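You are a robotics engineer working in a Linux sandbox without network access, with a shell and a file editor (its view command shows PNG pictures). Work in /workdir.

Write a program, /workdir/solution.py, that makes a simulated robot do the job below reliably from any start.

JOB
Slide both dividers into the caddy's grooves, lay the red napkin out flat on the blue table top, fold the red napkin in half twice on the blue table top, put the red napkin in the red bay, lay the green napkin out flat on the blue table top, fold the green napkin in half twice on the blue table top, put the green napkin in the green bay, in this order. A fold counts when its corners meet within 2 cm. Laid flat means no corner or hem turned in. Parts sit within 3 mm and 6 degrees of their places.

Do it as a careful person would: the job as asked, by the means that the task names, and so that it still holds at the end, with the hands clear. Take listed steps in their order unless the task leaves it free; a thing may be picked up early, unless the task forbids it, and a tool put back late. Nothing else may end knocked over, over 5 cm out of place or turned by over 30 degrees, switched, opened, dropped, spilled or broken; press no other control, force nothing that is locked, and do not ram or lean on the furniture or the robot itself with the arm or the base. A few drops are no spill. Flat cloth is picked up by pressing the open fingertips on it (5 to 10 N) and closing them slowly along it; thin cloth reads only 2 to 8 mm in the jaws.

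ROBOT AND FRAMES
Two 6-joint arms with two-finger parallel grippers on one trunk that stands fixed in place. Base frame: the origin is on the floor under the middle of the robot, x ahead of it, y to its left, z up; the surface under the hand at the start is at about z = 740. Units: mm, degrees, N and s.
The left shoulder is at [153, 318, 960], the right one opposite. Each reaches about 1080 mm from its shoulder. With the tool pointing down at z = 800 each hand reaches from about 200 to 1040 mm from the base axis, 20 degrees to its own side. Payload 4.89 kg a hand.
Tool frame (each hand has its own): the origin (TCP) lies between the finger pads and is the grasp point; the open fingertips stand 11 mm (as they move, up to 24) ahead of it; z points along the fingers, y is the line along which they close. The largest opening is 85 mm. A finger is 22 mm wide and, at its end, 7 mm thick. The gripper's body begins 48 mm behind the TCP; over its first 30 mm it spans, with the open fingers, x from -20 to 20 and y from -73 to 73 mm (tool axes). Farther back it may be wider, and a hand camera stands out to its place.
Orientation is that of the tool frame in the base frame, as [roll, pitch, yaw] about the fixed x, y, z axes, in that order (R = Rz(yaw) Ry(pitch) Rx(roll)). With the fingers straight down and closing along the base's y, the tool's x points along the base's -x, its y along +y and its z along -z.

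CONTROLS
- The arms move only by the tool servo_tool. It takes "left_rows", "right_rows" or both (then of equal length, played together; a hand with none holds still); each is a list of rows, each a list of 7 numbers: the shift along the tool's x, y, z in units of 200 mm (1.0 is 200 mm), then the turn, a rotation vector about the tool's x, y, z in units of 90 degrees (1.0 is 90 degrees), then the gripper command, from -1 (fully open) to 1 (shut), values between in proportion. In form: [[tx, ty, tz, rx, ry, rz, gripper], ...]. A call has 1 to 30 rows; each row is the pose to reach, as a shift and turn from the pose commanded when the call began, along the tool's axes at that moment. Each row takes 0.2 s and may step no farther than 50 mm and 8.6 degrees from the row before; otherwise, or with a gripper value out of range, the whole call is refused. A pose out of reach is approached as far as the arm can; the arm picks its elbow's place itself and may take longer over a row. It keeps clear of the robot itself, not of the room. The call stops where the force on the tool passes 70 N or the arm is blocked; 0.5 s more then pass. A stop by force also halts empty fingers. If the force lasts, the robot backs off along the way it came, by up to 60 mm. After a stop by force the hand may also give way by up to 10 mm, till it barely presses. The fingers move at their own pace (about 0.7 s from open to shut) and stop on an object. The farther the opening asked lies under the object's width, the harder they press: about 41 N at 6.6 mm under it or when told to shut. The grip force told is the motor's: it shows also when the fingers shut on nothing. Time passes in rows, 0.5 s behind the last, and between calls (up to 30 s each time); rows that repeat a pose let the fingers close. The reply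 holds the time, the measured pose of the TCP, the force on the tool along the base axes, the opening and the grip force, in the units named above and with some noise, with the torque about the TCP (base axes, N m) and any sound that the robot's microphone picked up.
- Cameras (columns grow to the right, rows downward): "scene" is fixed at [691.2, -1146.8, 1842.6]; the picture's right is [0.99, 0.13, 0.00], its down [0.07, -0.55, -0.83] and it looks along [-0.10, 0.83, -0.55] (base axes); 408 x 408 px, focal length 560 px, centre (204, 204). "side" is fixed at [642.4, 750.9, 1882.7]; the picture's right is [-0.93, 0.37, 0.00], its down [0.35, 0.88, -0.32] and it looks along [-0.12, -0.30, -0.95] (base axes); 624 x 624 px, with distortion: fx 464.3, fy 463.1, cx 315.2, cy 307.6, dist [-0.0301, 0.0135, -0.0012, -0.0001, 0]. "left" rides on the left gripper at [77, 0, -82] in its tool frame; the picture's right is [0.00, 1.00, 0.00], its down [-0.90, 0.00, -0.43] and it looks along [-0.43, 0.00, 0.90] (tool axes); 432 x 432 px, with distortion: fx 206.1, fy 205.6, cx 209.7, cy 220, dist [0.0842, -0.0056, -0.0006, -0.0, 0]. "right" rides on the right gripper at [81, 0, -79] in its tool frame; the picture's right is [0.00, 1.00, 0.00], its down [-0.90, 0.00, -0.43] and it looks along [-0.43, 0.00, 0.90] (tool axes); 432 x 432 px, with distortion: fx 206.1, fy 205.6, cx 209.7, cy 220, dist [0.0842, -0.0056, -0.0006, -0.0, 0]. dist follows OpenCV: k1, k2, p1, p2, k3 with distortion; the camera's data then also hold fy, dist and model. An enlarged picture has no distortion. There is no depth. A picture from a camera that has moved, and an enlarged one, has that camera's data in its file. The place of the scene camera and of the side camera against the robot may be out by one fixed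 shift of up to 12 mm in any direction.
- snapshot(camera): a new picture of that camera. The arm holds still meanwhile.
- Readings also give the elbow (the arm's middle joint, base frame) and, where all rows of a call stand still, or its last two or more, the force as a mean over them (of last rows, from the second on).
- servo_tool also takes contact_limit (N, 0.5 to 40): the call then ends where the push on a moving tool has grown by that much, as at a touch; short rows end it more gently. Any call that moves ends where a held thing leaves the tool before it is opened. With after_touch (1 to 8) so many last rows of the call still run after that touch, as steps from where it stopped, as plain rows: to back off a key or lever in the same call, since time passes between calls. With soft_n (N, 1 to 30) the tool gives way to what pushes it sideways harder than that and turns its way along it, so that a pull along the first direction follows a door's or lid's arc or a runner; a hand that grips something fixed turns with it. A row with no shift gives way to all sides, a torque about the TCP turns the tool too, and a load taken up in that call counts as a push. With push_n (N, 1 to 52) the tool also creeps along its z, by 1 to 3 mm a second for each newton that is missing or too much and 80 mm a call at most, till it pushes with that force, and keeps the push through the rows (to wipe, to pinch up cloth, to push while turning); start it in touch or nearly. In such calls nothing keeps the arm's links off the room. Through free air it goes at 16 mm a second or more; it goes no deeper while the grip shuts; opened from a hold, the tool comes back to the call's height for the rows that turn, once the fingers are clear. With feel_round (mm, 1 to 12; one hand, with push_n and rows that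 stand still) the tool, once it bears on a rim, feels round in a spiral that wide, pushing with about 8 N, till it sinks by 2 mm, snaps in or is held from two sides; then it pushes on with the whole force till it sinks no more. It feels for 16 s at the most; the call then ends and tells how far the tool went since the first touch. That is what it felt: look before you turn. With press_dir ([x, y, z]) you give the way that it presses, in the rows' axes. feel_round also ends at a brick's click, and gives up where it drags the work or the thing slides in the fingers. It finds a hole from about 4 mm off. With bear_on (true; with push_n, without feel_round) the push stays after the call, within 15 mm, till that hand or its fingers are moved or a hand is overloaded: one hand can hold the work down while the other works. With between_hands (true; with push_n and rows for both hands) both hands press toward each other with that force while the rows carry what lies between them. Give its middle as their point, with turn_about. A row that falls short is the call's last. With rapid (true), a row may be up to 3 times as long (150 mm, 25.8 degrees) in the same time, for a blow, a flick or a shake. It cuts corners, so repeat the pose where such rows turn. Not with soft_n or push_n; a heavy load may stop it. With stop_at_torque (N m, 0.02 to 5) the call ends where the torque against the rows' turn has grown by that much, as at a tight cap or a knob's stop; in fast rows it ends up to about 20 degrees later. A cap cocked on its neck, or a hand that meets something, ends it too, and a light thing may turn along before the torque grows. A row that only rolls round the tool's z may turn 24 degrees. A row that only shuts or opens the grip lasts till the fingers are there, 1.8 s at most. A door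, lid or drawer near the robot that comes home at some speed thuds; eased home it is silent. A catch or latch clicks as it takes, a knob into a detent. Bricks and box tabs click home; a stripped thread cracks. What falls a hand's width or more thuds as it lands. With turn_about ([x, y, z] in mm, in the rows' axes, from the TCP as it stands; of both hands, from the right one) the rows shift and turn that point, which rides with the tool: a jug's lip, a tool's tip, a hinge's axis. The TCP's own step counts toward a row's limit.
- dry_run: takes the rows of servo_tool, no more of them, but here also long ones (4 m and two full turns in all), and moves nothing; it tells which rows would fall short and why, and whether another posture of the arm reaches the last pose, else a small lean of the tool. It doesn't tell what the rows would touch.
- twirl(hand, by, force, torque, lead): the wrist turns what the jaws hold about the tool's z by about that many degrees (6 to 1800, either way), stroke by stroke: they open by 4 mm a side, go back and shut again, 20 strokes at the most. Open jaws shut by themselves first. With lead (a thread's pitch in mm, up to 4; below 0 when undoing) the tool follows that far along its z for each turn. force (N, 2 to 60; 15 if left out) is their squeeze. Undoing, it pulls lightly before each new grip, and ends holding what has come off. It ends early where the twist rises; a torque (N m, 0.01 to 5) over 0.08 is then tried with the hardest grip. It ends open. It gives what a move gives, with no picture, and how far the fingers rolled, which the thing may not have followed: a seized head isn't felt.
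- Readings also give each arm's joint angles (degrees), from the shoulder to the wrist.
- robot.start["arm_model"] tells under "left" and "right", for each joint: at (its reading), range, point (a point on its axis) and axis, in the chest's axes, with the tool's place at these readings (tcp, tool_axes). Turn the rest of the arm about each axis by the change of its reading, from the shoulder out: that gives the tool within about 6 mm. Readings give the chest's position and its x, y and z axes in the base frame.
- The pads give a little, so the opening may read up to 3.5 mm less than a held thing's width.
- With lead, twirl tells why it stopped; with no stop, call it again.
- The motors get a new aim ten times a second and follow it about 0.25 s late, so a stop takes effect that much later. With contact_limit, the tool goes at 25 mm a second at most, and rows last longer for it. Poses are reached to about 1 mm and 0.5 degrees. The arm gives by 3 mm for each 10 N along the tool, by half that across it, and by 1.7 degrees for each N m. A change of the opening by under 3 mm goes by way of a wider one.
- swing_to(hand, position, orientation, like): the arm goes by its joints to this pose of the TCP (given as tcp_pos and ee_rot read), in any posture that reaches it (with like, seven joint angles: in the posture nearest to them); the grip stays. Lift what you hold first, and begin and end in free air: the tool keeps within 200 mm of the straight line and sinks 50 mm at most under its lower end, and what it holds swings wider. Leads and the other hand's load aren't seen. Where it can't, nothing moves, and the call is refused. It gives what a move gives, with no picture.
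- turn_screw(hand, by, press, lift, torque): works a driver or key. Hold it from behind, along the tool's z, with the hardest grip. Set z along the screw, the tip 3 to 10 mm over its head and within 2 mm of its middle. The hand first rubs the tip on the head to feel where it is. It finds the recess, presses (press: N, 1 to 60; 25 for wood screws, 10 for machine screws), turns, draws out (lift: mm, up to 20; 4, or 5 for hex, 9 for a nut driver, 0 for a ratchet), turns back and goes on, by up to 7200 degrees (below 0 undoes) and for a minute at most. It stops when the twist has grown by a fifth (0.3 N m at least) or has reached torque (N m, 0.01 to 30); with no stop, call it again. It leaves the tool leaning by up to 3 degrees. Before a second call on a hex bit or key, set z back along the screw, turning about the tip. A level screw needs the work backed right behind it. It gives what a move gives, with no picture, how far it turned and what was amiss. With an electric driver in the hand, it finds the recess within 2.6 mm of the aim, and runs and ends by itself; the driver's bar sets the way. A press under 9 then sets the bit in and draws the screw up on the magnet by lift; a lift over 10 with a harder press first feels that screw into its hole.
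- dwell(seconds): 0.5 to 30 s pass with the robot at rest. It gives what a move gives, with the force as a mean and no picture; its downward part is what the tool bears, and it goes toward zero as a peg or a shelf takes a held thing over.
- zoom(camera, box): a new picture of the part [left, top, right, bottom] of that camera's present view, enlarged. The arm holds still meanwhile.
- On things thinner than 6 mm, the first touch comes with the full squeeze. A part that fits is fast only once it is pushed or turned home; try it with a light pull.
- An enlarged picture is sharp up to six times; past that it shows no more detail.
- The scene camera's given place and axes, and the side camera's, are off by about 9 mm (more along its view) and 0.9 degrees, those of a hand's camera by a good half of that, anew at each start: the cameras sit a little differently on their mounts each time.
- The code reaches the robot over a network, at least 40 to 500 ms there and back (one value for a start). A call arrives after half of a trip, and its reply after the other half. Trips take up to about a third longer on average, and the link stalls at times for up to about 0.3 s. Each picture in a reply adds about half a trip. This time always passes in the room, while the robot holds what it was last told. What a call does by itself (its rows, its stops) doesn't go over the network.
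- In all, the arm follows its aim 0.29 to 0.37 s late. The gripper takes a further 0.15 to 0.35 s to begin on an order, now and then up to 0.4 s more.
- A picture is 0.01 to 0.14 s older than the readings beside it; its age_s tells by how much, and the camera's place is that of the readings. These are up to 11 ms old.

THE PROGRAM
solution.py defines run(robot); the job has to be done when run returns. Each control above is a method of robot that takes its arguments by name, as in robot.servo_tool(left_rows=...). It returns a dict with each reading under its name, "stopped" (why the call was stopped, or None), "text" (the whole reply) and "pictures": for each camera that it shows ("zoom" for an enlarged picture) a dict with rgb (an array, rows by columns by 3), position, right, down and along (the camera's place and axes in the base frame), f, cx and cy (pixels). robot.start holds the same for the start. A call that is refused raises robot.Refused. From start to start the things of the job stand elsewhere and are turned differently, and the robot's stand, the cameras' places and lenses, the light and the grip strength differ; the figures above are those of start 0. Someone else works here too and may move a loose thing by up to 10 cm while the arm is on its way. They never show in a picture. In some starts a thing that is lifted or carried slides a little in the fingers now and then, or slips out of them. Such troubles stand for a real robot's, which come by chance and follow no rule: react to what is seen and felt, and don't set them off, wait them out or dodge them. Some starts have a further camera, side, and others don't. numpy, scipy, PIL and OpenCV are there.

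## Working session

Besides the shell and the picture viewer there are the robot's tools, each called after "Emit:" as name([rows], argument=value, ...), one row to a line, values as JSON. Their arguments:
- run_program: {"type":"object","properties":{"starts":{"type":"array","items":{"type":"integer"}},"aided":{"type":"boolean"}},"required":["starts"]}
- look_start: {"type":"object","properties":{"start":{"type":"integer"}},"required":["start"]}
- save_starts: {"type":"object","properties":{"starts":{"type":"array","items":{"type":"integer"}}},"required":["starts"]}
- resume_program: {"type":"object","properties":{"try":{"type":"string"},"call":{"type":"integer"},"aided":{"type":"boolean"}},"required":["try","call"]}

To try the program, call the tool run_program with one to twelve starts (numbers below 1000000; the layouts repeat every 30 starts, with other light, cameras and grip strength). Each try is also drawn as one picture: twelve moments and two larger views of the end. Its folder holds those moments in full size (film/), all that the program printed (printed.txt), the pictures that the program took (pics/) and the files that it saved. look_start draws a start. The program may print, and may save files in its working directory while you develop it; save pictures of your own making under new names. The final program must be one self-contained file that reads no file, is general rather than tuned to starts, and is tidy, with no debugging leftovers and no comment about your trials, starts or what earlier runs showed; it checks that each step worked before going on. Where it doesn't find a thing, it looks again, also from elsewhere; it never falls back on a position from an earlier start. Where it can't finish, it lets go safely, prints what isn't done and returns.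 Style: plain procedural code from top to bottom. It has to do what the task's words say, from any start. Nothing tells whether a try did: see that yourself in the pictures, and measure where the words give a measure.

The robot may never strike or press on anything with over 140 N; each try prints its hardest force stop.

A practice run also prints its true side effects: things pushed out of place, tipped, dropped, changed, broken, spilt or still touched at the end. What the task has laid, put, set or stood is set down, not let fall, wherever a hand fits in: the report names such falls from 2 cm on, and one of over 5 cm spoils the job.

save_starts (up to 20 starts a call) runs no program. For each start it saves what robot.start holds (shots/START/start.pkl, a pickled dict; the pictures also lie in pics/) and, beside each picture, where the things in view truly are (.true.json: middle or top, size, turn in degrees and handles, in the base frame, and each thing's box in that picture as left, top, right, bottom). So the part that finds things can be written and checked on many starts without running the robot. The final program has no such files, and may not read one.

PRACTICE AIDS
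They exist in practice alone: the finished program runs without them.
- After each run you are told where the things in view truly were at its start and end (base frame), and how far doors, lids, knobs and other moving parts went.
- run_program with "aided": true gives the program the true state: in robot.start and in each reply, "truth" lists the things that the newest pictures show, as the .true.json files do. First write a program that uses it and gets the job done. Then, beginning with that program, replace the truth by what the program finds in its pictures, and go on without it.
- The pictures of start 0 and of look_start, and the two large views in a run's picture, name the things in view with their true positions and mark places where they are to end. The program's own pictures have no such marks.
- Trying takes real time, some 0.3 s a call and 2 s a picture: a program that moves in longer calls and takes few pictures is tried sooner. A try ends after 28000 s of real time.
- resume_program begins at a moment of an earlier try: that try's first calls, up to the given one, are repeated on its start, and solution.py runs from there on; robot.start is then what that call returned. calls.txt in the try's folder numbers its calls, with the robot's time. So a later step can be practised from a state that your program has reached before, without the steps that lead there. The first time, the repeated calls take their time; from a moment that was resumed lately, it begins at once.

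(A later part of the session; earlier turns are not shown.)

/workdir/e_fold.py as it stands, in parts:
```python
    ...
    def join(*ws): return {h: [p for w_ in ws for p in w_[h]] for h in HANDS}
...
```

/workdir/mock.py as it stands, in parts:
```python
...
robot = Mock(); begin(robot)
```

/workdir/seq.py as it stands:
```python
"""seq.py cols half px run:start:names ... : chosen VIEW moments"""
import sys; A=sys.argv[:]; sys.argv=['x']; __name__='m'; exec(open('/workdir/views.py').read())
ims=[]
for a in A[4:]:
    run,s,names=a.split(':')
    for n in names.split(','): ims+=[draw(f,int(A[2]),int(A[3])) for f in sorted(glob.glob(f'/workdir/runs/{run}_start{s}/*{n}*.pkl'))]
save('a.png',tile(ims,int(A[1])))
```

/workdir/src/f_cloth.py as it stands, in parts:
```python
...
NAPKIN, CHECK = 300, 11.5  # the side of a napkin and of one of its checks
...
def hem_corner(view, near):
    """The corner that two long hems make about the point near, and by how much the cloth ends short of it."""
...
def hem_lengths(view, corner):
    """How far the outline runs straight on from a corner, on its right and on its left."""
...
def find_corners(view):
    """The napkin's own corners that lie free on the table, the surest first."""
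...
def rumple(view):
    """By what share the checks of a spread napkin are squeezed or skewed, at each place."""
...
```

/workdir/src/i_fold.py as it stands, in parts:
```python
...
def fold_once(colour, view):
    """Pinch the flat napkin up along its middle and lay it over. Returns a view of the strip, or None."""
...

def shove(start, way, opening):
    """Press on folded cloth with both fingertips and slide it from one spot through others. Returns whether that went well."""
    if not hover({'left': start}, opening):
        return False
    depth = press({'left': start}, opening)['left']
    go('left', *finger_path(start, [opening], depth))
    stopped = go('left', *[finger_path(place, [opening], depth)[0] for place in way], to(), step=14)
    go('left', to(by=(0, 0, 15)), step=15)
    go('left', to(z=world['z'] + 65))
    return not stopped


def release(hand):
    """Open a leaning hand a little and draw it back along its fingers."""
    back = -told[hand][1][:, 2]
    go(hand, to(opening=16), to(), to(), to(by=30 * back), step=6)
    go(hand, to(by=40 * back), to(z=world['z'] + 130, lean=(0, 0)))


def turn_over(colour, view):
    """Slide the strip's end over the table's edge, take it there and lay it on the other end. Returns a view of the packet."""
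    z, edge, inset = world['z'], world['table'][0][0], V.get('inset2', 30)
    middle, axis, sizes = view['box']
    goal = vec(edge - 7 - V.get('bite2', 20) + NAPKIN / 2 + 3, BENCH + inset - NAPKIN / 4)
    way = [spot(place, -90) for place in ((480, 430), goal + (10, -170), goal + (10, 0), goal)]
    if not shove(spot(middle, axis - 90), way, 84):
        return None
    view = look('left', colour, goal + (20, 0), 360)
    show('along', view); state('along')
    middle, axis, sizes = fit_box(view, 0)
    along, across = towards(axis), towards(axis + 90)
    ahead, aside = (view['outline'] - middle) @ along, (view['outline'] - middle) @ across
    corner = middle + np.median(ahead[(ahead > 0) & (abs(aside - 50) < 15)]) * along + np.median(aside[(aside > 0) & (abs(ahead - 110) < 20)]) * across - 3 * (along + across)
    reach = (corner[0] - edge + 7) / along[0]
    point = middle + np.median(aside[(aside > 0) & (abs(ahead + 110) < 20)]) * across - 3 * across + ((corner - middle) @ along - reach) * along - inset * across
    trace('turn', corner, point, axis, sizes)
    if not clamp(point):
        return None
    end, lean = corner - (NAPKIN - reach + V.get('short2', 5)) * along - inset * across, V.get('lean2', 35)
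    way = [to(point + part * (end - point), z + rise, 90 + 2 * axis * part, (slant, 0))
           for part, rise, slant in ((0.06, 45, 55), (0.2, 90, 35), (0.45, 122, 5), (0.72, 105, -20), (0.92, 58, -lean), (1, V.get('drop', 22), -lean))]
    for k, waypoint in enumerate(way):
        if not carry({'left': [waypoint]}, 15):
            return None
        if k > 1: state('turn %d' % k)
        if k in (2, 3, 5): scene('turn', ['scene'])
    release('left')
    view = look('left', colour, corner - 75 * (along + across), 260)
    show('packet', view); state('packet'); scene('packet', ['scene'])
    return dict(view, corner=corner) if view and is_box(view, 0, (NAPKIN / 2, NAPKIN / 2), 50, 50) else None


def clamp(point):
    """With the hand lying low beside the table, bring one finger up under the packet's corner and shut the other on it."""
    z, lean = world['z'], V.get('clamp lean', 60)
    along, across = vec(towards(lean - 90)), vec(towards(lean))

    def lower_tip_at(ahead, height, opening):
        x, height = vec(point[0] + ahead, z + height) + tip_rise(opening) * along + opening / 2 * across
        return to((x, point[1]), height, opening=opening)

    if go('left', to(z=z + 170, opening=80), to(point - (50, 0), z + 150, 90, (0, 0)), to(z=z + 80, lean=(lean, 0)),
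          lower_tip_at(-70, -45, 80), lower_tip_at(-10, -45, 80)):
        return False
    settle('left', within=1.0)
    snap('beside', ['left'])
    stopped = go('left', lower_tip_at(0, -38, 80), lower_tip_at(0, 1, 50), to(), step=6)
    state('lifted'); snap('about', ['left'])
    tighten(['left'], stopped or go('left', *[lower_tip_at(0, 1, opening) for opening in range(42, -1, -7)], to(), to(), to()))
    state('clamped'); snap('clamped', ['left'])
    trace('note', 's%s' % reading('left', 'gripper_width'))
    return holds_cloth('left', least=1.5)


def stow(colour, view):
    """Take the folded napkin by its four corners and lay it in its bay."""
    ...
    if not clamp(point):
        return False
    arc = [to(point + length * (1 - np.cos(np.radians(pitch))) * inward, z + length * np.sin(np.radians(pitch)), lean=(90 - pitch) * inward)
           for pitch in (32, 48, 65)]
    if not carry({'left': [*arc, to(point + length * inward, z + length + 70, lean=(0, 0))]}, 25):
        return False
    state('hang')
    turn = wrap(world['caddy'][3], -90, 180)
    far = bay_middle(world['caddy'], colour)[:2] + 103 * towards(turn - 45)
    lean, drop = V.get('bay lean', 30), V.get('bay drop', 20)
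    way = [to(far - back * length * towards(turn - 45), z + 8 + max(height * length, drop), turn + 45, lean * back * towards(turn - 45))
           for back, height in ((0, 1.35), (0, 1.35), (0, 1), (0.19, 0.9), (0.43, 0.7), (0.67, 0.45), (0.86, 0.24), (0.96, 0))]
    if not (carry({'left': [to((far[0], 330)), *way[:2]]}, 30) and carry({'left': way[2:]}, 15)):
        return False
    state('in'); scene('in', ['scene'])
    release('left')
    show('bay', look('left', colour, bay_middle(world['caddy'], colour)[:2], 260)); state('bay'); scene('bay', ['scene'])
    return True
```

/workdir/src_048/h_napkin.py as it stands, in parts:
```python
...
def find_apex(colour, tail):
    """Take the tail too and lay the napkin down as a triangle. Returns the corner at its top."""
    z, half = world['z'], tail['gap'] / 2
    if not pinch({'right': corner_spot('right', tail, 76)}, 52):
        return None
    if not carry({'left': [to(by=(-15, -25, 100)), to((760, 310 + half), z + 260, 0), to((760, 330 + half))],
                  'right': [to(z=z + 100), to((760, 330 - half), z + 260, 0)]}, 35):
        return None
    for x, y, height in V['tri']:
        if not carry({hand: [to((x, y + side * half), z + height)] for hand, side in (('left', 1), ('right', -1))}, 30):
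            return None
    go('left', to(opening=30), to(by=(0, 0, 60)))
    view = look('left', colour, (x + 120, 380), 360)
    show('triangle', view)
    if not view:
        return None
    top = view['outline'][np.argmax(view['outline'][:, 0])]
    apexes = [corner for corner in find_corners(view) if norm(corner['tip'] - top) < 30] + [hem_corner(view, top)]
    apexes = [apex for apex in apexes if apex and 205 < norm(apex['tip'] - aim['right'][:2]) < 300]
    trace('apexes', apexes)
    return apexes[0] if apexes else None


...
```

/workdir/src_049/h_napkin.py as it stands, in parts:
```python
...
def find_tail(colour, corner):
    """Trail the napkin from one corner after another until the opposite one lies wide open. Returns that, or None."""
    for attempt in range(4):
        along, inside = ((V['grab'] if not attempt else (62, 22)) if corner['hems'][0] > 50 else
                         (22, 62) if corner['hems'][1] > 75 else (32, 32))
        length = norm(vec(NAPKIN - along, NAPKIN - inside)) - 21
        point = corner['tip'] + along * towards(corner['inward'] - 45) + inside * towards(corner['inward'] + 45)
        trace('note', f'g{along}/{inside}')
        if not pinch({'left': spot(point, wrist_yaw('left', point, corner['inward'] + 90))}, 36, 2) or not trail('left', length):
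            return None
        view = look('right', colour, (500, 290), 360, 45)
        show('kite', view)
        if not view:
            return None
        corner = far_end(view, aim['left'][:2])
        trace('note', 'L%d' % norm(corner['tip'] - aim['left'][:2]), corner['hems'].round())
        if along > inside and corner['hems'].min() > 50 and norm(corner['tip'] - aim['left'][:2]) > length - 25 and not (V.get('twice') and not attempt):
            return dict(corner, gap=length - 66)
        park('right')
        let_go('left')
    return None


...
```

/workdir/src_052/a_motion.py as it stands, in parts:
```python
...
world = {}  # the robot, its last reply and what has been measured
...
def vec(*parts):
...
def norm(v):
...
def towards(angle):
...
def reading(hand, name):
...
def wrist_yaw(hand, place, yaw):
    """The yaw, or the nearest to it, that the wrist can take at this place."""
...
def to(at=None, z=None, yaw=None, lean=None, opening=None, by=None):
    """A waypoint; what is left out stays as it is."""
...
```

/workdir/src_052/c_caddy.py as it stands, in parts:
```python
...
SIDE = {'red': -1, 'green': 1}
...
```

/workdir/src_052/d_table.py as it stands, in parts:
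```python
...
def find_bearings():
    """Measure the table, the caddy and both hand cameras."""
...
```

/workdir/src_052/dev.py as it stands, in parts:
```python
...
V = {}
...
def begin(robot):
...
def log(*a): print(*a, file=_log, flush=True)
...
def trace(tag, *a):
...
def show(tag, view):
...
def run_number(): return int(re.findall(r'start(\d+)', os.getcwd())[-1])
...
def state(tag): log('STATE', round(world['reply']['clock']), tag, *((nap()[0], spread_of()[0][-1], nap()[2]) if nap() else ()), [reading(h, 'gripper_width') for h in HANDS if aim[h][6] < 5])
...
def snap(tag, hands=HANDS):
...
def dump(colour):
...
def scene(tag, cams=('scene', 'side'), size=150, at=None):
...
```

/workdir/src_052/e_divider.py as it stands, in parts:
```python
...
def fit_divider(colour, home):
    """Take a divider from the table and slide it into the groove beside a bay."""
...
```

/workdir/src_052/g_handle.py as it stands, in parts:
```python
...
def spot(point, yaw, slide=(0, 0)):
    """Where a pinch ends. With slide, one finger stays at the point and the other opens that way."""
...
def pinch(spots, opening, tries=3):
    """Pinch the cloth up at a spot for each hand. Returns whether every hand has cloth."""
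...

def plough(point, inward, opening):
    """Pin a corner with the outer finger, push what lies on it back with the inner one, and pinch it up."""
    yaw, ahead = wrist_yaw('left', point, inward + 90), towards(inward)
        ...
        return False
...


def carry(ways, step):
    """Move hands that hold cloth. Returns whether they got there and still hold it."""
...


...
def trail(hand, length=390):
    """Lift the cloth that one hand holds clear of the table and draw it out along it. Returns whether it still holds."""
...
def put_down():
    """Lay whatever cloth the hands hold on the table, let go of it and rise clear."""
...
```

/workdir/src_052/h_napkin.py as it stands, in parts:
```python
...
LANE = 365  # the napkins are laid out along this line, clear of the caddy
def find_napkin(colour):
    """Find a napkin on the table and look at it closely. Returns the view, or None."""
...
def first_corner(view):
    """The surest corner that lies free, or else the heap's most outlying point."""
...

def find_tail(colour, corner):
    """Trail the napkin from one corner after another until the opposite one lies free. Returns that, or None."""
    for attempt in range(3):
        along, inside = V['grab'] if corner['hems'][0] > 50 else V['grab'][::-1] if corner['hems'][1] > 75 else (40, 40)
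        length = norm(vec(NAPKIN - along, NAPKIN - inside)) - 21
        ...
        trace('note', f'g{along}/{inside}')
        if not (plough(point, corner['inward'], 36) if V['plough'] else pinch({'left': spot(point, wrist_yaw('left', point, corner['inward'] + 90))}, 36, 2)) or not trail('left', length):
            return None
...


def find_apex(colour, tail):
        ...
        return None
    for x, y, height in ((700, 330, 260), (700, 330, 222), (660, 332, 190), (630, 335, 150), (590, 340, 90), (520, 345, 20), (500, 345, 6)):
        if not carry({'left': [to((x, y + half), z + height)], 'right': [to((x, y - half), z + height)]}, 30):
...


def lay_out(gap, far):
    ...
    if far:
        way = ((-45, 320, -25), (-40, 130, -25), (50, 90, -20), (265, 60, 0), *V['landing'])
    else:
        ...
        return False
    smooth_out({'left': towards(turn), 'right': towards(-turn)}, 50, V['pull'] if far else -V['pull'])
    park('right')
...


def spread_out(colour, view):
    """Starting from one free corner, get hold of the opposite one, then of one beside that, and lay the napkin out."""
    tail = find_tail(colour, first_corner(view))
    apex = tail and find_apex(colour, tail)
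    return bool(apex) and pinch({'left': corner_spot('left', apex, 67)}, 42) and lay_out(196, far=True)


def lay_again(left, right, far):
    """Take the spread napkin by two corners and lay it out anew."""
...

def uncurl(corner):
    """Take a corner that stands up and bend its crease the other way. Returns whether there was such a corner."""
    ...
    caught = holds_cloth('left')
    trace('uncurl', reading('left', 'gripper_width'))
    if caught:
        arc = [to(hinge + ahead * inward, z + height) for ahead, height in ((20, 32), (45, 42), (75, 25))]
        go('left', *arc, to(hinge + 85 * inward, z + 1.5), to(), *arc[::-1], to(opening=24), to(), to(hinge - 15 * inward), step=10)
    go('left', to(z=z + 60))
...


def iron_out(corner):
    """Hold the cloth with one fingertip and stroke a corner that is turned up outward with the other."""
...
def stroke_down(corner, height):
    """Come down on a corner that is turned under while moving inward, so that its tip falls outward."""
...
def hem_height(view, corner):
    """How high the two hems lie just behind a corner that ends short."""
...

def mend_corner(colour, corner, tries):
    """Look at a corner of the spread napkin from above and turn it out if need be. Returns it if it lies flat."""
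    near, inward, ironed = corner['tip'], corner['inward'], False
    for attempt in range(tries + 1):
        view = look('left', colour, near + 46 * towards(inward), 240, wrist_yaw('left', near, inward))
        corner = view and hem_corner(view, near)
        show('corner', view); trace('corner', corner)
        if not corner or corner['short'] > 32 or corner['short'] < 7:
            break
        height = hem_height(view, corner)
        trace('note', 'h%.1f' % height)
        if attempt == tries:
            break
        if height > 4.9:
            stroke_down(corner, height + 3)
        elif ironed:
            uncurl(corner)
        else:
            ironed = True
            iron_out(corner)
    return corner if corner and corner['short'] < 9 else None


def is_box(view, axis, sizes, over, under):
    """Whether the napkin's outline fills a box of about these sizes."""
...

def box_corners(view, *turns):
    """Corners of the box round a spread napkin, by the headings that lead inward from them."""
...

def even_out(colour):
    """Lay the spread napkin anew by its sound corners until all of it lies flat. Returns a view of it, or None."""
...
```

View /workdir/v/a.png

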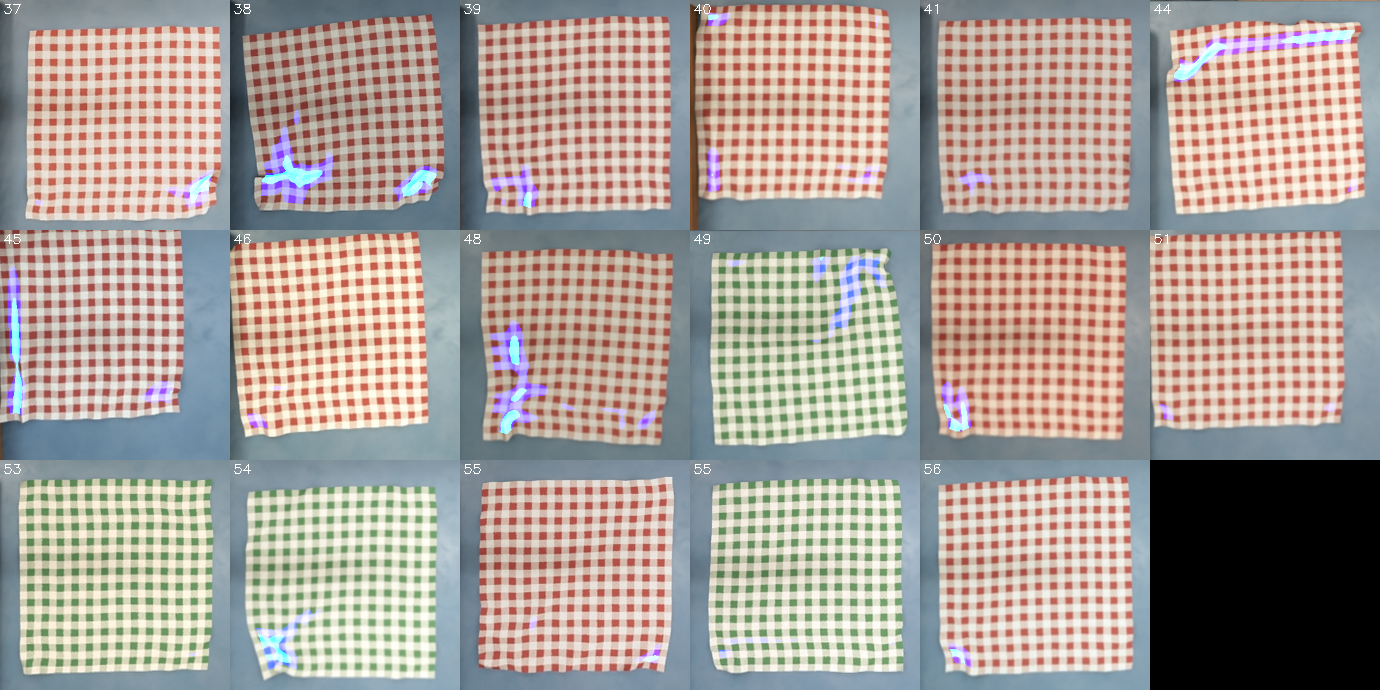

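```bash
cd /workdir; python3 - <<'E'
def cut(s,a,b):
    i=s.index(a); j=s.index(b,i); return s[:i]+s[j:], s[i:j]
def rep(s,a,b):
    assert a in s, a; return s.replace(a,b)
g=open('src/g_handle.py').read(); h=open('src/h_napkin.py').read(); f=open('src/i_fold.py').read()
f,shove=cut(f,'def shove','def release')
g,_=cut(g,'def plough','def carry')
g=rep(g,'def carry',shove.replace('on folded cloth with both','on cloth with the')+'def carry')
g='\n'.join(l for l in g.split('\n') if "'d%d'" not in l)
h=rep(h,"if not (plough(point, corner['inward'], 36) if V['plough'] else pinch({'left': spot(point, wrist_yaw('left', point, corner['inward'] + 90))}, 36, 2)) or not trail('left', length):","if not pinch({'left': spot(point, wrist_yaw('left', point, corner['inward'] + 90))}, 36, 2) or not trail('left', length):")
h=rep(h,"V['grab'] if corner['hems'][0] > 50 else V['grab'][::-1] if","(62, 22) if corner['hems'][0] > 50 else (22, 62) if")
h=rep(h,"def find_tail",'''def draw_out(colour, corner):
    """Draw a corner out from under the folds of the heap. Returns it where it lies then."""
    inward = towards(corner['inward'])
    start = corner['tip'] + 30 * inward
    end = np.clip(start - V['draw'] * inward, world['table'][0] + (70, 330), world['table'][1] - 70)
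    yaw = wrist_yaw('left', start, corner['inward'] + 90)
    shove(spot(start, yaw), [spot(end, yaw)], 4)
    view = look('left', colour, end + 60 * inward, 320)
    show('drawn', view)
    corners = [other for other in find_corners(view) if norm(other['tip'] - end + 30 * inward) < 25] if view else []
    return dict(corners[0], hems=hem_lengths(view, corners[0])) if corners else view and first_corner(view)


def find_tail''')
h=rep(h,"    tail = find_tail(colour, first_corner(view))\n","    corner = first_corner(view)\n    if corner['hems'].max() > 0 and V['draw']:\n        corner = draw_out(colour, corner)\n    tail = corner and find_tail(colour, corner)\n")
h=rep(h,"((700, 330, 260), (700, 330, 222), (660, 332, 190), (630, 335, 150), (590, 340, 90), (520, 345, 20), (500, 345, 6))","V['tri']")
h=rep(h,"*V['landing'])","(320, 33, 0), (320, 6, 0))")
h=rep(h,"50, V['pull'] if far else -V['pull'])","V['smooth'], 10 if far else -10)")
h=rep(h,"def uncurl(corner):","def uncurl(corner, lowest):")
h=rep(h,"to(hinge + 85 * inward, z + 1.5)","to(hinge + 85 * inward, z + lowest)")
h=rep(h,"trace('uncurl', reading('left', 'gripper_width'))","trace('uncurl', '%s^%s' % (reading('left', 'gripper_width'), lowest))")
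h,_=cut(h,'def mend_corner','def is_box')
h=rep(h,'def is_box','''def mend_corner(colour, corner, tries):
    """Look at a corner of the spread napkin from above and turn it out if need be. Returns it as it lies then, or None."""
    near, inward, strokes = corner['tip'], corner['inward'], 0
    for attempt in range(tries + 1):
        view = look('left', colour, near + 46 * towards(inward), 240, wrist_yaw('left', near, inward))
        corner = view and hem_corner(view, near)
        show('corner', view); trace('corner', corner)
        if not corner or not 7 < corner['short'] < 42 or attempt == tries:
            break
        height = hem_height(view, corner)
        trace('note', 'h%.1f' % height)
        if height > 4.9:
            stroke_down(corner, height + 3)
        elif strokes:
            uncurl(corner, V['lowest'][min(strokes - 1, 2)])
        else:
            iron_out(corner)
        strokes += height <= 4.9
    return corner


def is_box''')
h=h[:h.index('def even_out')]+'''def is_smooth(view):
    """Whether the napkin lies open as a square without ridges."""
    square = is_box(view, 0, (NAPKIN, NAPKIN), 15, 12) and view['area'] > 0.96
    trace('note', 'r%d' % ((rumple(view) > 0.15).sum() / 100))
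    return square and (rumple(view) > 0.15).sum() < 3200


def within(corners, limit):
    return all(corner and corner['short'] < limit for corner in corners)


def even_out(colour):
    """Lay the spread napkin anew by its sound corners until all of it lies flat. Returns a view of it, or None."""
    far = True
    for _ in range(V.get('lays', 5)):
        view = look('left', colour, (540, LANE), 420)
        show('laid', view)
        if not view or view['area'] < 0.75:
            return None
        smooth = is_smooth(view)
        trailing, held = [box_corners(view, *turns) for turns in ((-45, 45), (-135, 135))][::1 if far else -1]
        trailing = [mend_corner(colour, corner, 4) for corner in trailing]
        if not within(trailing, 22) or smooth and within(trailing, 9):
            held = [mend_corner(colour, corner, 2) for corner in held]
            if within(trailing + held, 9):
                view = look('left', colour, view['box'][0], 420)
                show('flat', view)
                if view and is_smooth(view):
                    return view
        far = far != within(trailing, 22)
        corners = trailing if within(trailing, 22) else held
        if not within(corners, 22) or not lay_again(*corners, far):
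            return None
    return None


def lay_flat(colour):
    """Lay a napkin out flat. Returns a view of it, or None."""
    for _ in range(V.get('tries', 6)):
        view = find_napkin(colour)
        show('heap', view)
        if not view:
            return None
        view = spread_out(colour, view) and even_out(colour)
        if view:
            return view
        put_down()
    return None


'''
f=rep(f,"V.get('inset2', 30)","V.get('inset2', 58)"); f=rep(f,"V.get('short2', 5)","V.get('short2', 11)"); f=rep(f,"+ 103 * towards","+ 110 * towards")
f=rep(f,"        if k > 1: state('turn %d' % k)\n        if k in (2, 3, 5): scene('turn', ['scene'])\n","")
f=f.replace("; scene('packet', ['scene'])","").replace("; scene('in', ['scene'])","").replace("; scene('bay', ['scene'])","")
f=f.replace("    snap('beside', ['left'])\n","").replace("; snap('about', ['left'])","").replace("; snap('clamped', ['left'])","")
open('src/g_handle.py','w').write(g); open('src/h_napkin.py','w').write(h); open('src/i_fold.py','w').write(f)
E
cat > e.py <<'E'
T3 = ((770,330,260),(770,330,228),(725,330,197),(500,335,150),(450,340,100),(400,345,20),(385,345,6))
T1 = ((770,330,260),(770,330,228),(660,332,192),(655,335,120),(600,340,70),(560,345,20),(545,345,6))
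def run(robot):
    begin(robot); n = run_number(); V['cap'] = 950; V['tries'] = 1; V['lays'] = 3
    ok = find_bearings(); trace('bearings', ok, world['caddy'], world['table'].tolist())
    try:
        home = []
        for c in SIDE:
            ok = fit_divider(c, home); trace('fitted', c, ok); home += [c] * ok
        for k, colour in enumerate(SIDE):
            V['colour'] = colour
            V['tri'] = T1 if (n + k) % 3 == 2 else T3; V['T'] = 1 if V['tri'] is T1 else 3
            V['draw'] = (70, 110)[n % 2] if k else (0, 60)[n // 3 % 2]
            V['smooth'] = (50, 58)[(n + k) % 2]; V['lowest'] = ((12, 7, 3), (8, 4, 2))[n // 6 % 2]
            log('VARIANT', V)
            view = lay_flat(colour)
            view = view and fold_once(colour, view)
            view = view and turn_over(colour, view)
            if not (view and stow(colour, view)) and not k: dump(colour)
    except Timeout: print('cap')
E
./mk.sh; cat > /tmp/t.py <<'E'
exec(open('/workdir/mock.py').read())
print(find_bearings(), world['caddy'], world['table'], robot.t)
robot.bars=[]; robot.held=2
V.update(draw=110, smooth=58, lowest=(12,7,3))
for colour,poly in (('red',(490,680,-11,130,170)),('green',(740,660,8,130,170))):
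    V['colour']=colour; robot.polys=[poly+(colour,)]; V['tri']=T3 if colour=='red' else T1
    view=find_napkin(colour); print(first_corner(view))
    _look=look
    def look(hand,colour,centre,size,yaw=0):
        if size!=320: robot.polys=[(500,330,0,130,130,colour)] if hand=='right' else [(V['tri'][-1][0]+20,345,45,250,250,colour)]
        return _look(hand,colour,centre,size,yaw)
    print(spread_out(colour,view), robot.t); look=_look
    robot.polys=[(552,367,3,300,300,colour)]; view=even_out(colour); print(bool(view))
    for c in box_corners(view,-45,45,135,-135):
        c['short']=12; v=look('left',colour,c['tip']+46*towards(c['inward']),240,wrist_yaw('left',c['tip'],c['inward'])); print('h',hem_height(v,c),end=' '); iron_out(c); stroke_down(c,10); uncurl(c,4)
    print(lay_again(*box_corners(view,-45,45),False), lay_again(*box_corners(view,-135,135),True))
    robot.polys=[(478,367,-2,150,300,colour)]; view=fold_once(colour,view); print(bool(view),robot.t)
    robot.polys=[(452,720,1,300,150,colour)]; print(bool(turn_over(colour,view)), robot.t)
    robot.polys=[(520,720,1,160,150,colour)]; view=look('left',colour,(520,735),260); print(is_box(view,0,(150,150),25,25)); print(stow(colour,dict(view,corner=vec(595,790))))
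E
cd /tmp/m; python3 /tmp/t.py
```

```text
True [589.   45.2 746.    0.1] [[331. -88.]
 [880. 848.]] 55.900000000000006
{'tip': array([409.5, 608.9]), 'inward': 33.962222105596894, 'score': 0.9182304997146288, 'hems': array([130.4, 170.4])}
True 162.90000000000003
True
h 1.75 h 1.5 h 2.0 h 1.75 True True
True 498.3
False 548.8999999999999
True
True
{'tip': array([687.2, 566.8]), 'inward': 52.790496615194975, 'score': 0.9400358699477736, 'hems': array([130.3, 170.5])}
True 715.1999999999997
True
h 1.75 h 1.75 h 1.5 h 1.5 True True
True 1050.599999999999
False 1101.1999999999991
True
True
```

Emit:
run_program(starts=[60,61,62,63,64,65,66,67,68,69,70,71], aided=true)

```text
start 60: the simulator could not run this start; take another

start 61: the simulator could not run this start; take another

start 62: the simulator could not run this start; take another

start 63: the simulator could not run this start; take another

start 64: the simulator could not run this start; take another

start 65: the simulator could not run this start; take another

start 66: the simulator could not run this start; take another

start 67: the simulator could not run this start; take another

start 68: the simulator could not run this start; take another

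start 69: the simulator could not run this start; take another

start 70: the simulator could not run this start; take another

start 71: the simulator could not run this start; take another
```

```bash
cd /workdir; ls runs | tail -5; ls runs/058* 2>/dev/null | head -20; df -h /workdir /tmp | cat; du -sh runs
```

```text
058_start67
058_start68
058_start69
058_start70
058_start71
runs/058_start60:
01_heap.pkl
02_kite.pkl
03_triangle.pkl
04_laid.pkl
05_corner.pkl
06_corner.pkl
07_laid.pkl
08_corner.pkl
09_corner.pkl
10_laid.pkl
11_corner.pkl
12_corner.pkl
13_corner.pkl
14_side.pkl
15_corner.pkl
16_side.pkl
17_corner.pkl
18_corner.pkl
log.txt
Filesystem      Size  Used Avail Use% Mounted on
/dev/vda        252G  5.9G   76G   8% /
/dev/vda        252G  5.9G   76G   8% /
4.1G	runs
```

```bash
cd /workdir; for s in 60 61 62 63 64 65 66 67 68 69 70 71; do echo -n "$s $(stat -c %y runs/058_start$s/log.txt | cut -c12-19) "; grep -E '^[0-9]+ \[' runs/058_start$s/log.txt | tail -1 | cut -c1-70; done; ls runs/058_start61; python3 brief.py 058 | cut -c1-400; uptime; free -m; ps aux --sort=-%mem | head -5 | cut -c1-150
```

```text
60 19:39:53 489 [584] carried {'left': ([419.0, 466.0, 746.0], 1.6), 'right': ([41
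61 19:39:22 504 [550] fold 1 at [489.3 495.2] [502.6 217.6]
62 19:39:42 365 [537] carried {'left': ([641.0, 463.0, 746.0], 2.0), 'right': ([64
63 19:39:48 456 [543] corner {'tip': array([621.9, 200.6]), 'inward': 126.23064825
64 19:39:55 436 [551] box (array([520.2, 718.5]), -0.9260635375976562, array([156.
65 19:39:43 428 [572] carried {'left': ([545.0, 481.0, 746.0], 1.8), 'right': ([54
66 19:39:57 440 [588] VIEW 14_bay None None
67 19:39:51 512 [545] fold 1 at [533.7 502.1] [521.8 226.5]
68 19:39:43 430 [540] note s3.9
69 19:39:57 454 [552] carried {'left': ([576.0, 732.0, 762.0], 1.9)}
70 19:39:55 524 [585] shut {'left': (3.0, -5.3, 1.8, 35.8), 'right': (3.6, 8.6, 1.
71 19:39:56 412 [588] carried {'left': ([500.0, 474.0, 890.0], 1.4), 'right': ([50
01_heap.pkl
02_kite.pkl
03_triangle.pkl
04_laid.pkl
05_corner.pkl
06_corner.pkl
07_side.pkl
08_corner.pkl
09_side.pkl
10_corner.pkl
11_side.pkl
12_corner.pkl
13_side.pkl
14_corner.pkl
15_laid.pkl
16_corner.pkl
17_corner.pkl
18_corner.pkl
19_corner.pkl
20_side.pkl
21_corner.pkl
22_flat.pkl
log.txt
pics
printed.txt
solution.py
#60r 01_heap@149:.33 g62/22 p2.0 02_kite:.25 L346 [ 66. 131.] p7.9 03_tria:.48 p2.3 04_laid:1.02 r39 c0 c3 p0.0/1.9 p1.6 07_laid:.98 r66 c3 c3 p2.0/1.6 10_laid:1.04 r0 c1 c2 c11 14_side:.27 h2.0 I c9 16_side:.26 h2.5 U2.5^12 c27 c1 p1.6/2.1
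#61r 01_heap@179:.33 g62/22 p2.1 02_kite:.34 L349 [179. 117.] p1.2 03_tria:.61 p1.8 04_laid:1.04 r0 c2 c11 07_side:.25 h10.0 S c27 09_side:.31 h0.5 I c19 11_side:.31 h1.5 U1.7^12 c16 13_side:.34 h2.8 U1.5^7 c12 p1.6/1.7 15_laid:1.03 r0 c2 c1 c0 c11 20_side:.25 h1.0 I c4 22_flat:1.03 r0
#62r 01_heap@145:.33 g62/22 p1.9 02_kite:.31 L341 [ 83. 149.] p1.5 03_tria:.4 PUT PUT p5.6 
#62g 04_heap@253:.26 05_draw:.32 g62/22 p3.9 06_kite:.28 L348 [60. 96.] p0.0 p1.9 07_tria:.51 p2.0
#63r 01_heap@158:.33 02_draw:.39 g62/22 p0.0 p2.0 03_kite:.23 L319 [ 82. 109.] p2.1 04_tria:.56 p1.8 05_laid:1.02 r33 c3 c1 p0.0/1.5 p2.0 08_laid:.75 r553 c16 10_side:.26 h6.5 S c18 12_side:.29 h6.8 S c13 14_side:.33 h5.5 S c11 16_side:.37 h5.2 S c8 c2
#64r 01_heap@145:.33 02_draw:.39 g62/22 p0.6 p1.8 03_kite:.24 L328 [ 82. 135.] p1.7 04_tria:.57 p1.7 05_laid:1.0 r32 c1 c1 p1.7/1.9 08_laid:1.03 r5 c3 c5 c1 c2 13_flat:1.03 r6 p2.0/1.9 14_stri@380:.53 <4,9> STOP:slip 15_alon:.47 s1.9 16_pack:.27 <<22>>
#65r 01_heap@191:.33 02_draw:.39 g62/22 p0.0 p2.0 03_kite:.19 L289 [0. 0.] g40/40 p0.1 p1.9 04_kite:.18 L291 [78. 99.] g62/22 p1.8 05_kite:.29 L338 [137.  45.] p1.6
#66r 01_heap@159:.33 g62/22 p2.2 02_kite:.28 L346 [ 78. 140.] p1.4 03_tria:.58 p1.6 04_laid:1.02 r24 c1 c2 c4 c3 09_flat:1.02 r22 p1.8/2.0 10_stri@322:.53 <4,12> STOP:slip 11_alon:.48 s2.3 12_pack:.27 <<12>> STOP:slip 13_edge:.24 s3.9 14_bay:None <<17>> 
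#66g
#67r 01_heap@195:.33 g62/22 p1.9 02_kite:.29 L337 [114. 134.] p3.5 03_tria:.57 p2.1 04_laid:1.02 r4 c1 c2 c10 08_side:.27 h2.8 I c9 10_side:.27 h3.2 U2.2^8 c9 c3 p0.2/1.9 p1.6 13_laid:1.03 r7 c8 15_side:.27 h3.2 I c3 c4 c1 c3 20_flat:1.02 r7
#68r 01_heap@136:.33 g62/22 p2.0 02_kite:.34 L346 [ 87. 151.] p1.6 03_tria:.45 p1.8 04_laid:1.03 r1 c2 c23 07_side:.24 h1.0 I c13 09_side:.25 h3.2 U1.6^8 c4 c0 c1 13_flat:1.05 r0 p2.3/1.9 14_stri@341:.54 <2,7> STOP:slip 15_alon:.49 s2.0 16_pack:.27 <<6>> STOP:slip 17_edge:.25 s3.9
#69r 01_heap@138:.33 02_draw:.35 g62/22 p5.4 03_kite:.27 L320 [102. 105.] p1.7 04_tria:.54 p1.6 05_laid:1.01 r29 c5 c22 08_side:.24 h1.2 I c10 10_side:.25 h5.2 S c22 12_side:.3 h0.5 U1.7^8 c5 c8 15_side:.19 h0.5 I c5 c2 18_flat:1.03 r0 p2.1/2.1 19_stri@412:.53 <5,8> STOP:slip 20_alon:.48 s1.9
#70r 01_heap@154:.33 02_draw:.39 g62/22 p1.2 03_kite:.28 L336 [108. 116.] p1.5 04_tria:.53 p1.5 05_laid:1.0 r32 c3 c35 08_side:.24 h1.2 I c4 p1.7/2.0 STOP:force 10_laid:.96 r103 c6 c1 p1.9/1.2 13_laid:1.0 r20 c4 c3 c9 17_side:.26 h2.2 I c9 19_side:.25 h1.8 U1.6^8 c11 c5 p1.8/1.8
#71r 01_heap@148:.33 02_draw:.34 g62/22 p2.1 03_kite:.29 L347 [ 90. 113.] p1.7 04_tria:.41 PUT PUT p6.7 
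#71g 05_heap@279:.26 06_draw:.32 g62/22 p0.7 p1.9 07_kite:.17 L301 [57. 84.] g62/22 p1.4 08_kite:.25 L350 [72. 81.] p1.9
 19:40:28 up  7:20,  0 users,  load average: 0.17, 0.24, 0.18
               total        used        free      shared  buff/cache   available
Mem:            3984         372        3392          13         458        3611
Swap:              0           0           0
USER       PID %CPU %MEM    VSZ   RSS TTY      STAT START   TIME COMMAND
root         1  0.4  0.3  66632 14044 ?        S<Ll 12:20   2:03 /process_api --firecracker-init --addr 0.0.0.0:2024 --max-ws-buffer-size 32768 --bloc
agent      785  0.0  0.1   6136  5120 ?        Ss   12:20   0:00 bash /dev/fd/3
agent     8130  0.0  0.1   7112  4196 ?        R    19:40   0:00 ps aux --sort=-%mem
```

```bash
cd /workdir; cat runs/058_start61/printed.txt | tail; ls -la runs/058_start60 | tail -5; ls -la runs/058_start61/pics | head -5; python3 /tmp/c.py 058; python3 seq.py 4 200 330 058:62:02_kite,03_tri 058:71:03_kite,04_tri 058:60:03_tri,04_laid,07_laid 058:64:16_pack 058:61:03_tri 058:66:03_tri 058:68:03_tri 058:63:08_laid
```

```text
-rw-r--r--   1 agent agent 1681430 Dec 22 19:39 18_corner.pkl
-rw-r--r--   1 agent agent   10826 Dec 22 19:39 log.txt
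drwxr-xr-x   2 agent agent    4096 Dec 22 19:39 pics
-rw-r--r--   1 agent agent       0 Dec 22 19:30 printed.txt
-rw-r--r--   1 agent agent   73630 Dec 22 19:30 solution.py
total 12060
drwxr-xr-x 2 agent agent   4096 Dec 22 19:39 .
drwxr-xr-x 4 agent agent   4096 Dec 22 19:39 ..
-rw-r--r-- 1 agent agent    271 Jan  1  1970 000_left.json
-rw-r--r-- 1 agent agent 243558 Jan  1  1970 000_left.png
1 058_start63 r 3 [432, 334, 741] [606, 328, 741] 174 [545, 438, 741] 3
1 058_start64 r 3 [526, 361, 741] [603, 331, 741] 83 [564, 442, 741] 0
2 058_start66 r 3 [531, 357, 741] [599, 318, 744] 78 [628, 366, 741] 0
2 058_start67 r 3 [530, 358, 741] [598, 325, 741] 76 [620, 384, 741] 0
3 058_start60 r 3 [473, 365, 741] [577, 298, 741] 124 [614, 398, 740] 5
11 058_start61 r 3 [457, 349, 741] [606, 319, 750] 152 [576, 422, 743] 21
22 058_start69 r 3 [508, 353, 741] [586, 342, 753] 80 [581, 414, 741] 19
23 058_start68 r 3 [641, 372, 742] [716, 326, 741] 88 [596, 371, 741] 13
35 058_start70 r 3 [502, 363, 741] [603, 332, 741] 106 [590, 410, 741] 31
```

View /workdir/v/a.png

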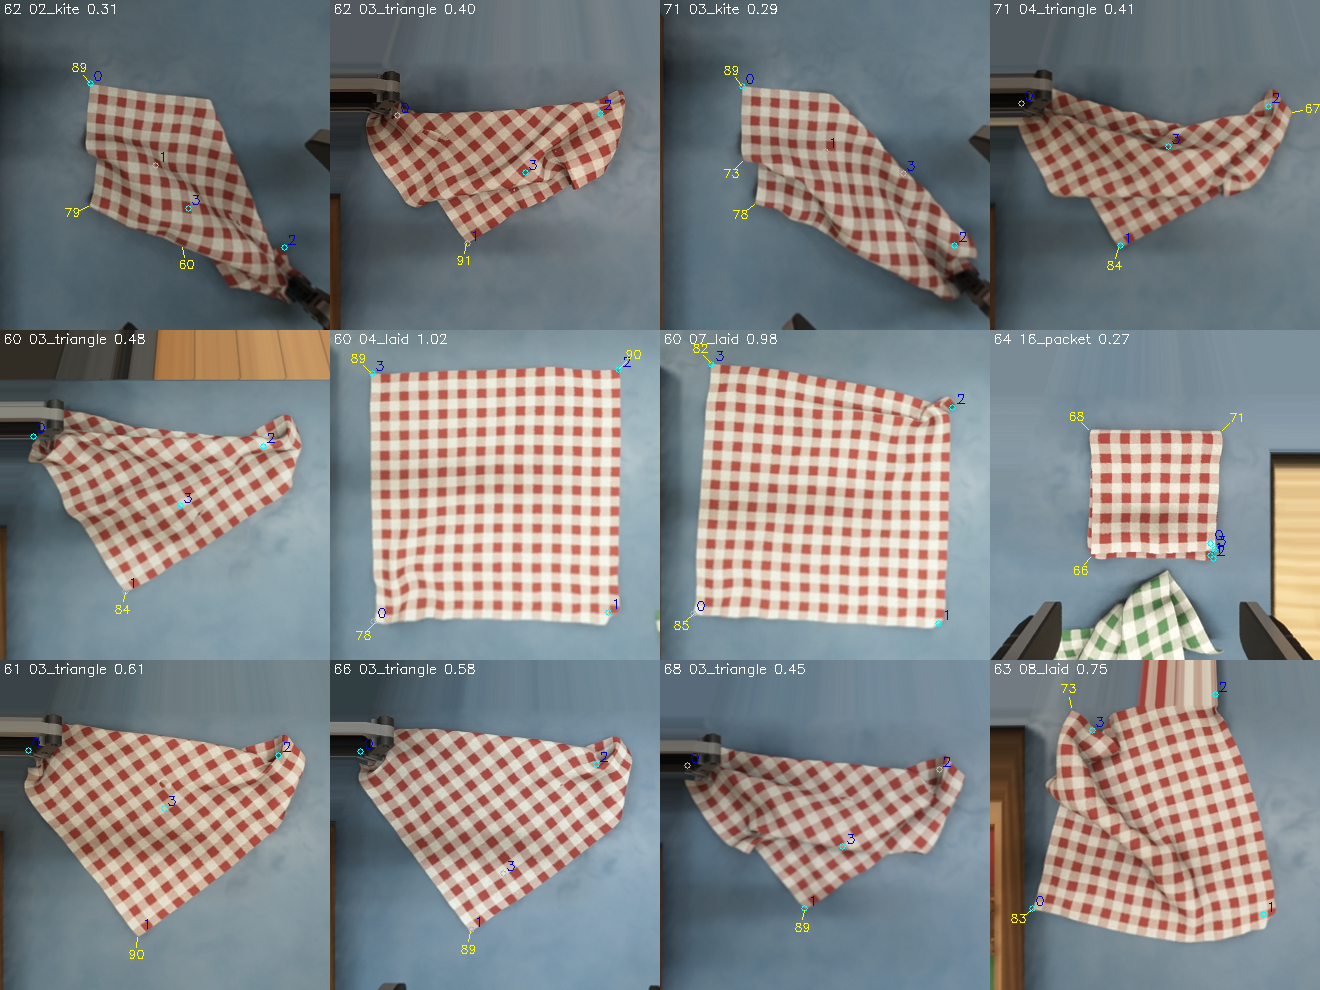

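```bash
cd /workdir; cat > /tmp/tr2.py <<'E'
import sys,re,numpy as np
for a in sys.argv[1:]:
    run,s=a.split(':'); L=open(f'/workdir/runs/{run}_start{s}/log.txt').read().split('\n')
    i=[k for k,l in enumerate(L) if '_triangle' in l][0]; out=[]
    for k in range(i-17,i):
        if 'carried' in L[k] and 'right' in L[k]:
            h=np.array(eval(L[k].split('carried')[1])['left'][0]); t=eval(L[k+1])
            if t: c=np.array(t[0]); out.append('%d:(%d,%d|%d,%d,%d)'%(h[2]-740,c[1,0]-h[0],c[1,2]-740,c[3,0]-h[0],c[3,1],c[3,2]-740))
    print(s,*out)
E
python3 /tmp/tr2.py 058:{63,64,66,67,60,61,69,70,68,62,71}; python3 st.py 058 64 66 68 69 | cut -c1-130
```

```text
63 260:(8,41|-37,354,75) 260:(20,40|-40,356,75) 228:(18,8|-34,355,43) 197:(31,1|-30,352,12) 150:(119,1|-57,347,1) 100:(167,1|-14,335,5) 20:(216,1|35,334,1) 6:(221,1|47,334,1)
64 260:(14,38|-25,359,75) 260:(27,39|-18,358,74) 228:(18,6|-20,359,43) 197:(37,1|-21,357,13) 150:(104,1|26,361,1) 100:(153,1|76,361,1) 20:(204,1|126,361,1) 6:(218,1|141,361,1)
66 260:(18,48|-5,354,78) 260:(19,47|0,354,77) 228:(10,15|0,352,46) 197:(31,1|-7,353,15) 150:(114,3|39,353,1) 100:(158,4|87,356,1) 20:(208,4|137,356,1) 6:(215,4|146,358,1)
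67 260:(26,44|5,357,77) 260:(38,45|6,357,76) 228:(22,12|-2,357,44) 197:(39,1|-2,355,15) 150:(102,1|33,357,1) 100:(152,1|82,357,1) 20:(202,1|132,357,1) 6:(213,1|145,358,1)
60 260:(12,67|-7,351,91) 260:(10,68|-15,353,94) 228:(18,36|-12,352,62) 197:(-1,4|-16,352,32) 150:(77,1|-20,358,1) 100:(127,1|28,366,1) 20:(177,1|77,365,1) 6:(192,1|88,365,1)
61 260:(20,57|-32,347,93) 260:(44,59|-19,345,89) 228:(30,24|-27,347,58) 197:(29,1|-20,344,27) 150:(113,9|-41,352,1) 100:(160,10|9,348,1) 20:(211,10|59,348,0) 6:(222,10|72,349,1)
69 260:(22,55|-11,355,86) 260:(30,57|-11,355,86) 228:(32,25|-8,354,54) 197:(34,9|-3,351,23) 150:(93,13|15,351,1) 100:(141,13|63,352,1) 20:(191,13|113,352,1) 6:(201,13|124,353,1)
70 260:(18,67|-25,366,79) 260:(39,65|0,364,75) 228:(28,32|-8,364,44) 197:(1,1|-22,369,16) 150:(107,1|5,361,1) 100:(155,1|54,363,1) 20:(205,1|104,363,1) 6:(218,1|117,363,1)
68 260:(23,42|-9,370,85) 260:(33,43|-8,371,85) 228:(27,11|-10,372,54) 192:(56,1|-12,371,19) 120:(66,1|-12,373,3) 70:(121,1|43,373,3) 20:(161,1|83,373,3) 6:(171,1|96,372,2)
62 260:(2,55|-16,373,79) 260:(51,53|-27,375,84) 228:(28,18|-27,374,50) 192:(54,1|-36,377,18) 120:(60,1|-28,378,2) 70:(115,1|27,378,1) 20:(155,1|67,378,1) 6:(166,1|80,377,1)
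71 260:(14,49|-23,366,75) 260:(30,48|-28,366,75) 228:(24,16|-28,366,44) 192:(56,1|-12,367,3) 120:(61,7|-58,362,3) 70:(116,7|-3,362,1) 20:(155,7|37,362,1) 6:(170,7|50,363,2)
#64r {'lays': 3, 'T': 3, 'draw': 60, 'smooth': 50, 'lowest': (12, 7, 3)}
  hang 1   286,225,30  302,512,26  279,520,31  278,216,31   [2.0, 1.9]
  strip    392,219,0   391,515,0   389,519,1   390,214,8    []
  along    308,770,-13 594,788,0   598,791,0   298,773,-3   []
  lifted   303,768,-6  594,788,0   598,791,0   298,773,3    []
  clamped  300,769,-1  594,788,0   598,791,0   297,775,7    [1.9]
  packet   580,788,13  595,788,0   599,791,1   587,792,1   23.0 []
#66r {'lays': 3, 'T': 3, 'draw': 0, 'smooth': 50, 'lowest': (8, 4, 2)}
  hang 1   284,219,26  292,515,37  288,517,35  277,220,29   [1.8, 2.0]
  strip    392,218,0   403,522,0   391,522,0   388,219,0    []
  along    298,778,-13 598,779,0   597,791,0   298,784,-8   []
  lifted   294,778,-1  598,779,0   597,791,0   295,783,-1   []
  clamped  293,778,0   598,779,0   597,791,0   294,784,4    [2.3]
  packet   591,782,7   598,779,0   597,791,0   592,787,3   13.0 []
  shoved   291,739,4   295,747,-18 292,738,-25 289,737,-10 29.0 []
  lifted   302,741,29  291,748,13  293,738,12  299,740,30  21.0 []
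  clamped  292,739,16  290,748,14  285,738,17  288,738,17  12.0 [3.9]
  hang     495,739,275 493,747,278 493,738,283 494,738,281 10.0 [3.3]
  in       409,100,52  414,109,52  405,104,58  407,103,56  12.0 [3.3]
  bay      393,113,11  386,126,6   381,124,6   388,118,9   17.0 []
#68r {'lays': 3, 'T': 1, 'draw': 0, 'smooth': 50, 'lowest': (8, 4, 2)}
  hang 1   287,213,28  289,512,28  288,512,31  256,221,32   [2.3, 1.9]
  strip    386,213,0   389,515,0   388,517,0   386,216,7    []
  along    298,783,-12 596,789,0   599,790,0   297,784,4    []
  lifted   294,783,1   596,789,0   599,790,0   299,786,9    []
  clamped  291,783,0   596,789,0   598,790,0   298,785,11   [2.0]
  packet   598,786,5   597,789,0   599,790,0   598,787,1   6.0 []
  shoved   284,739,-1  292,738,-22 290,737,-22 291,738,-18 22.0 []
  lifted   289,738,26  292,737,12  291,737,12  288,739,22  14.0 []
  clamped  285,738,19  289,736,14  287,738,17  285,738,18  7.0 [3.9]
#69r {'lays': 3, 'T': 3, 'draw': 60, 'smooth': 58, 'lowest': (8, 4, 2)}
  hang 1   276,215,26  300,510,31  271,516,33  274,221,31   [2.1, 2.1]
  strip    389,214,2   390,516,0   391,517,8   393,218,3    []
  along    299,790,-3  599,791,0   599,790,7   304,787,0    []
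  lifted   298,790,3   599,791,0   599,790,7   303,787,4    []
  clamped  296,790,2   599,791,0   599,790,8   300,787,3    [1.9]
```

```bash
cd /workdir; grep -h -A12 'VIEW 06_corner' runs/058_start60/log.txt | grep -v '^    ' | cut -c1-170; grep -h -B6 -A3 STOP runs/058_start70/log.txt | grep -v '^    '| cut -c1-200; python3 seq.py 4 130 330 058:62:04_heap,05_draw 058:71:06_draw 058:63:01_heap,02_draw 058:64:02_draw 058:65:02_draw 058:69:02_draw
```

```text
254 [319] VIEW 06_corner 0.26 [([402.0, 218.0], 46, 0.89), ([395.0, 391.0], -45, 0.82), ([570.0, 219.0], 137, 0.77)]
254 [319] corner {'tip': array([400.9, 216.5]), 'inward': 46.547780231090094, 'short': 3.0732226751781844}
267 [330] shut {'left': (2.1, -8.2, 0.0, 31.3), 'right': (2.8, 3.5, 1.9, 39.0)}
275 [345] shut {'left': (4.3, 39.7, 1.6, 39.0)}
279 [355] carried {'left': ([700.0, 466.0, 1060.0], 1.6), 'right': ([700.0, 264.0, 1060.0], 1.9)}
284 [366] carried {'left': ([419.0, 466.0, 746.0], 1.6), 'right': ([419.0, 264.0, 746.0], 1.9)}
304 [386] VIEW 07_laid 0.98 [([661.0, 194.0], 131, 0.85), ([356.0, 215.0], 40, 0.84)]
317 [364] shut {'left': (-0.4, 3.8, 1.7, 35.7), 'right': (3.8, 6.1, 2.0, 35.7)}
322 [372] carried {'left': ([700.0, 466.0, 1060.0], 1.7), 'right': ([700.0, 264.0, 1060.0], 2.0)}
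327 [382] carried {'left': ([419.0, 466.0, 746.0], 1.7), 'right': ([419.0, 264.0, 746.0], 2.0)}
   STOP 330.9 stopped in row 5 (left hand): the force on the tool passed its limit at 70 N (the readings are from after the stop); the commanded pose is now the measured one | stops so far: 1, the har
347 [404] VIEW 10_laid 0.96 [([670.0, 218.0], 146, 0.78)]
347 [404] box (array([509.3, 357. ]), 4.721459865570068, array([294.4, 303.5])) 0.97
```

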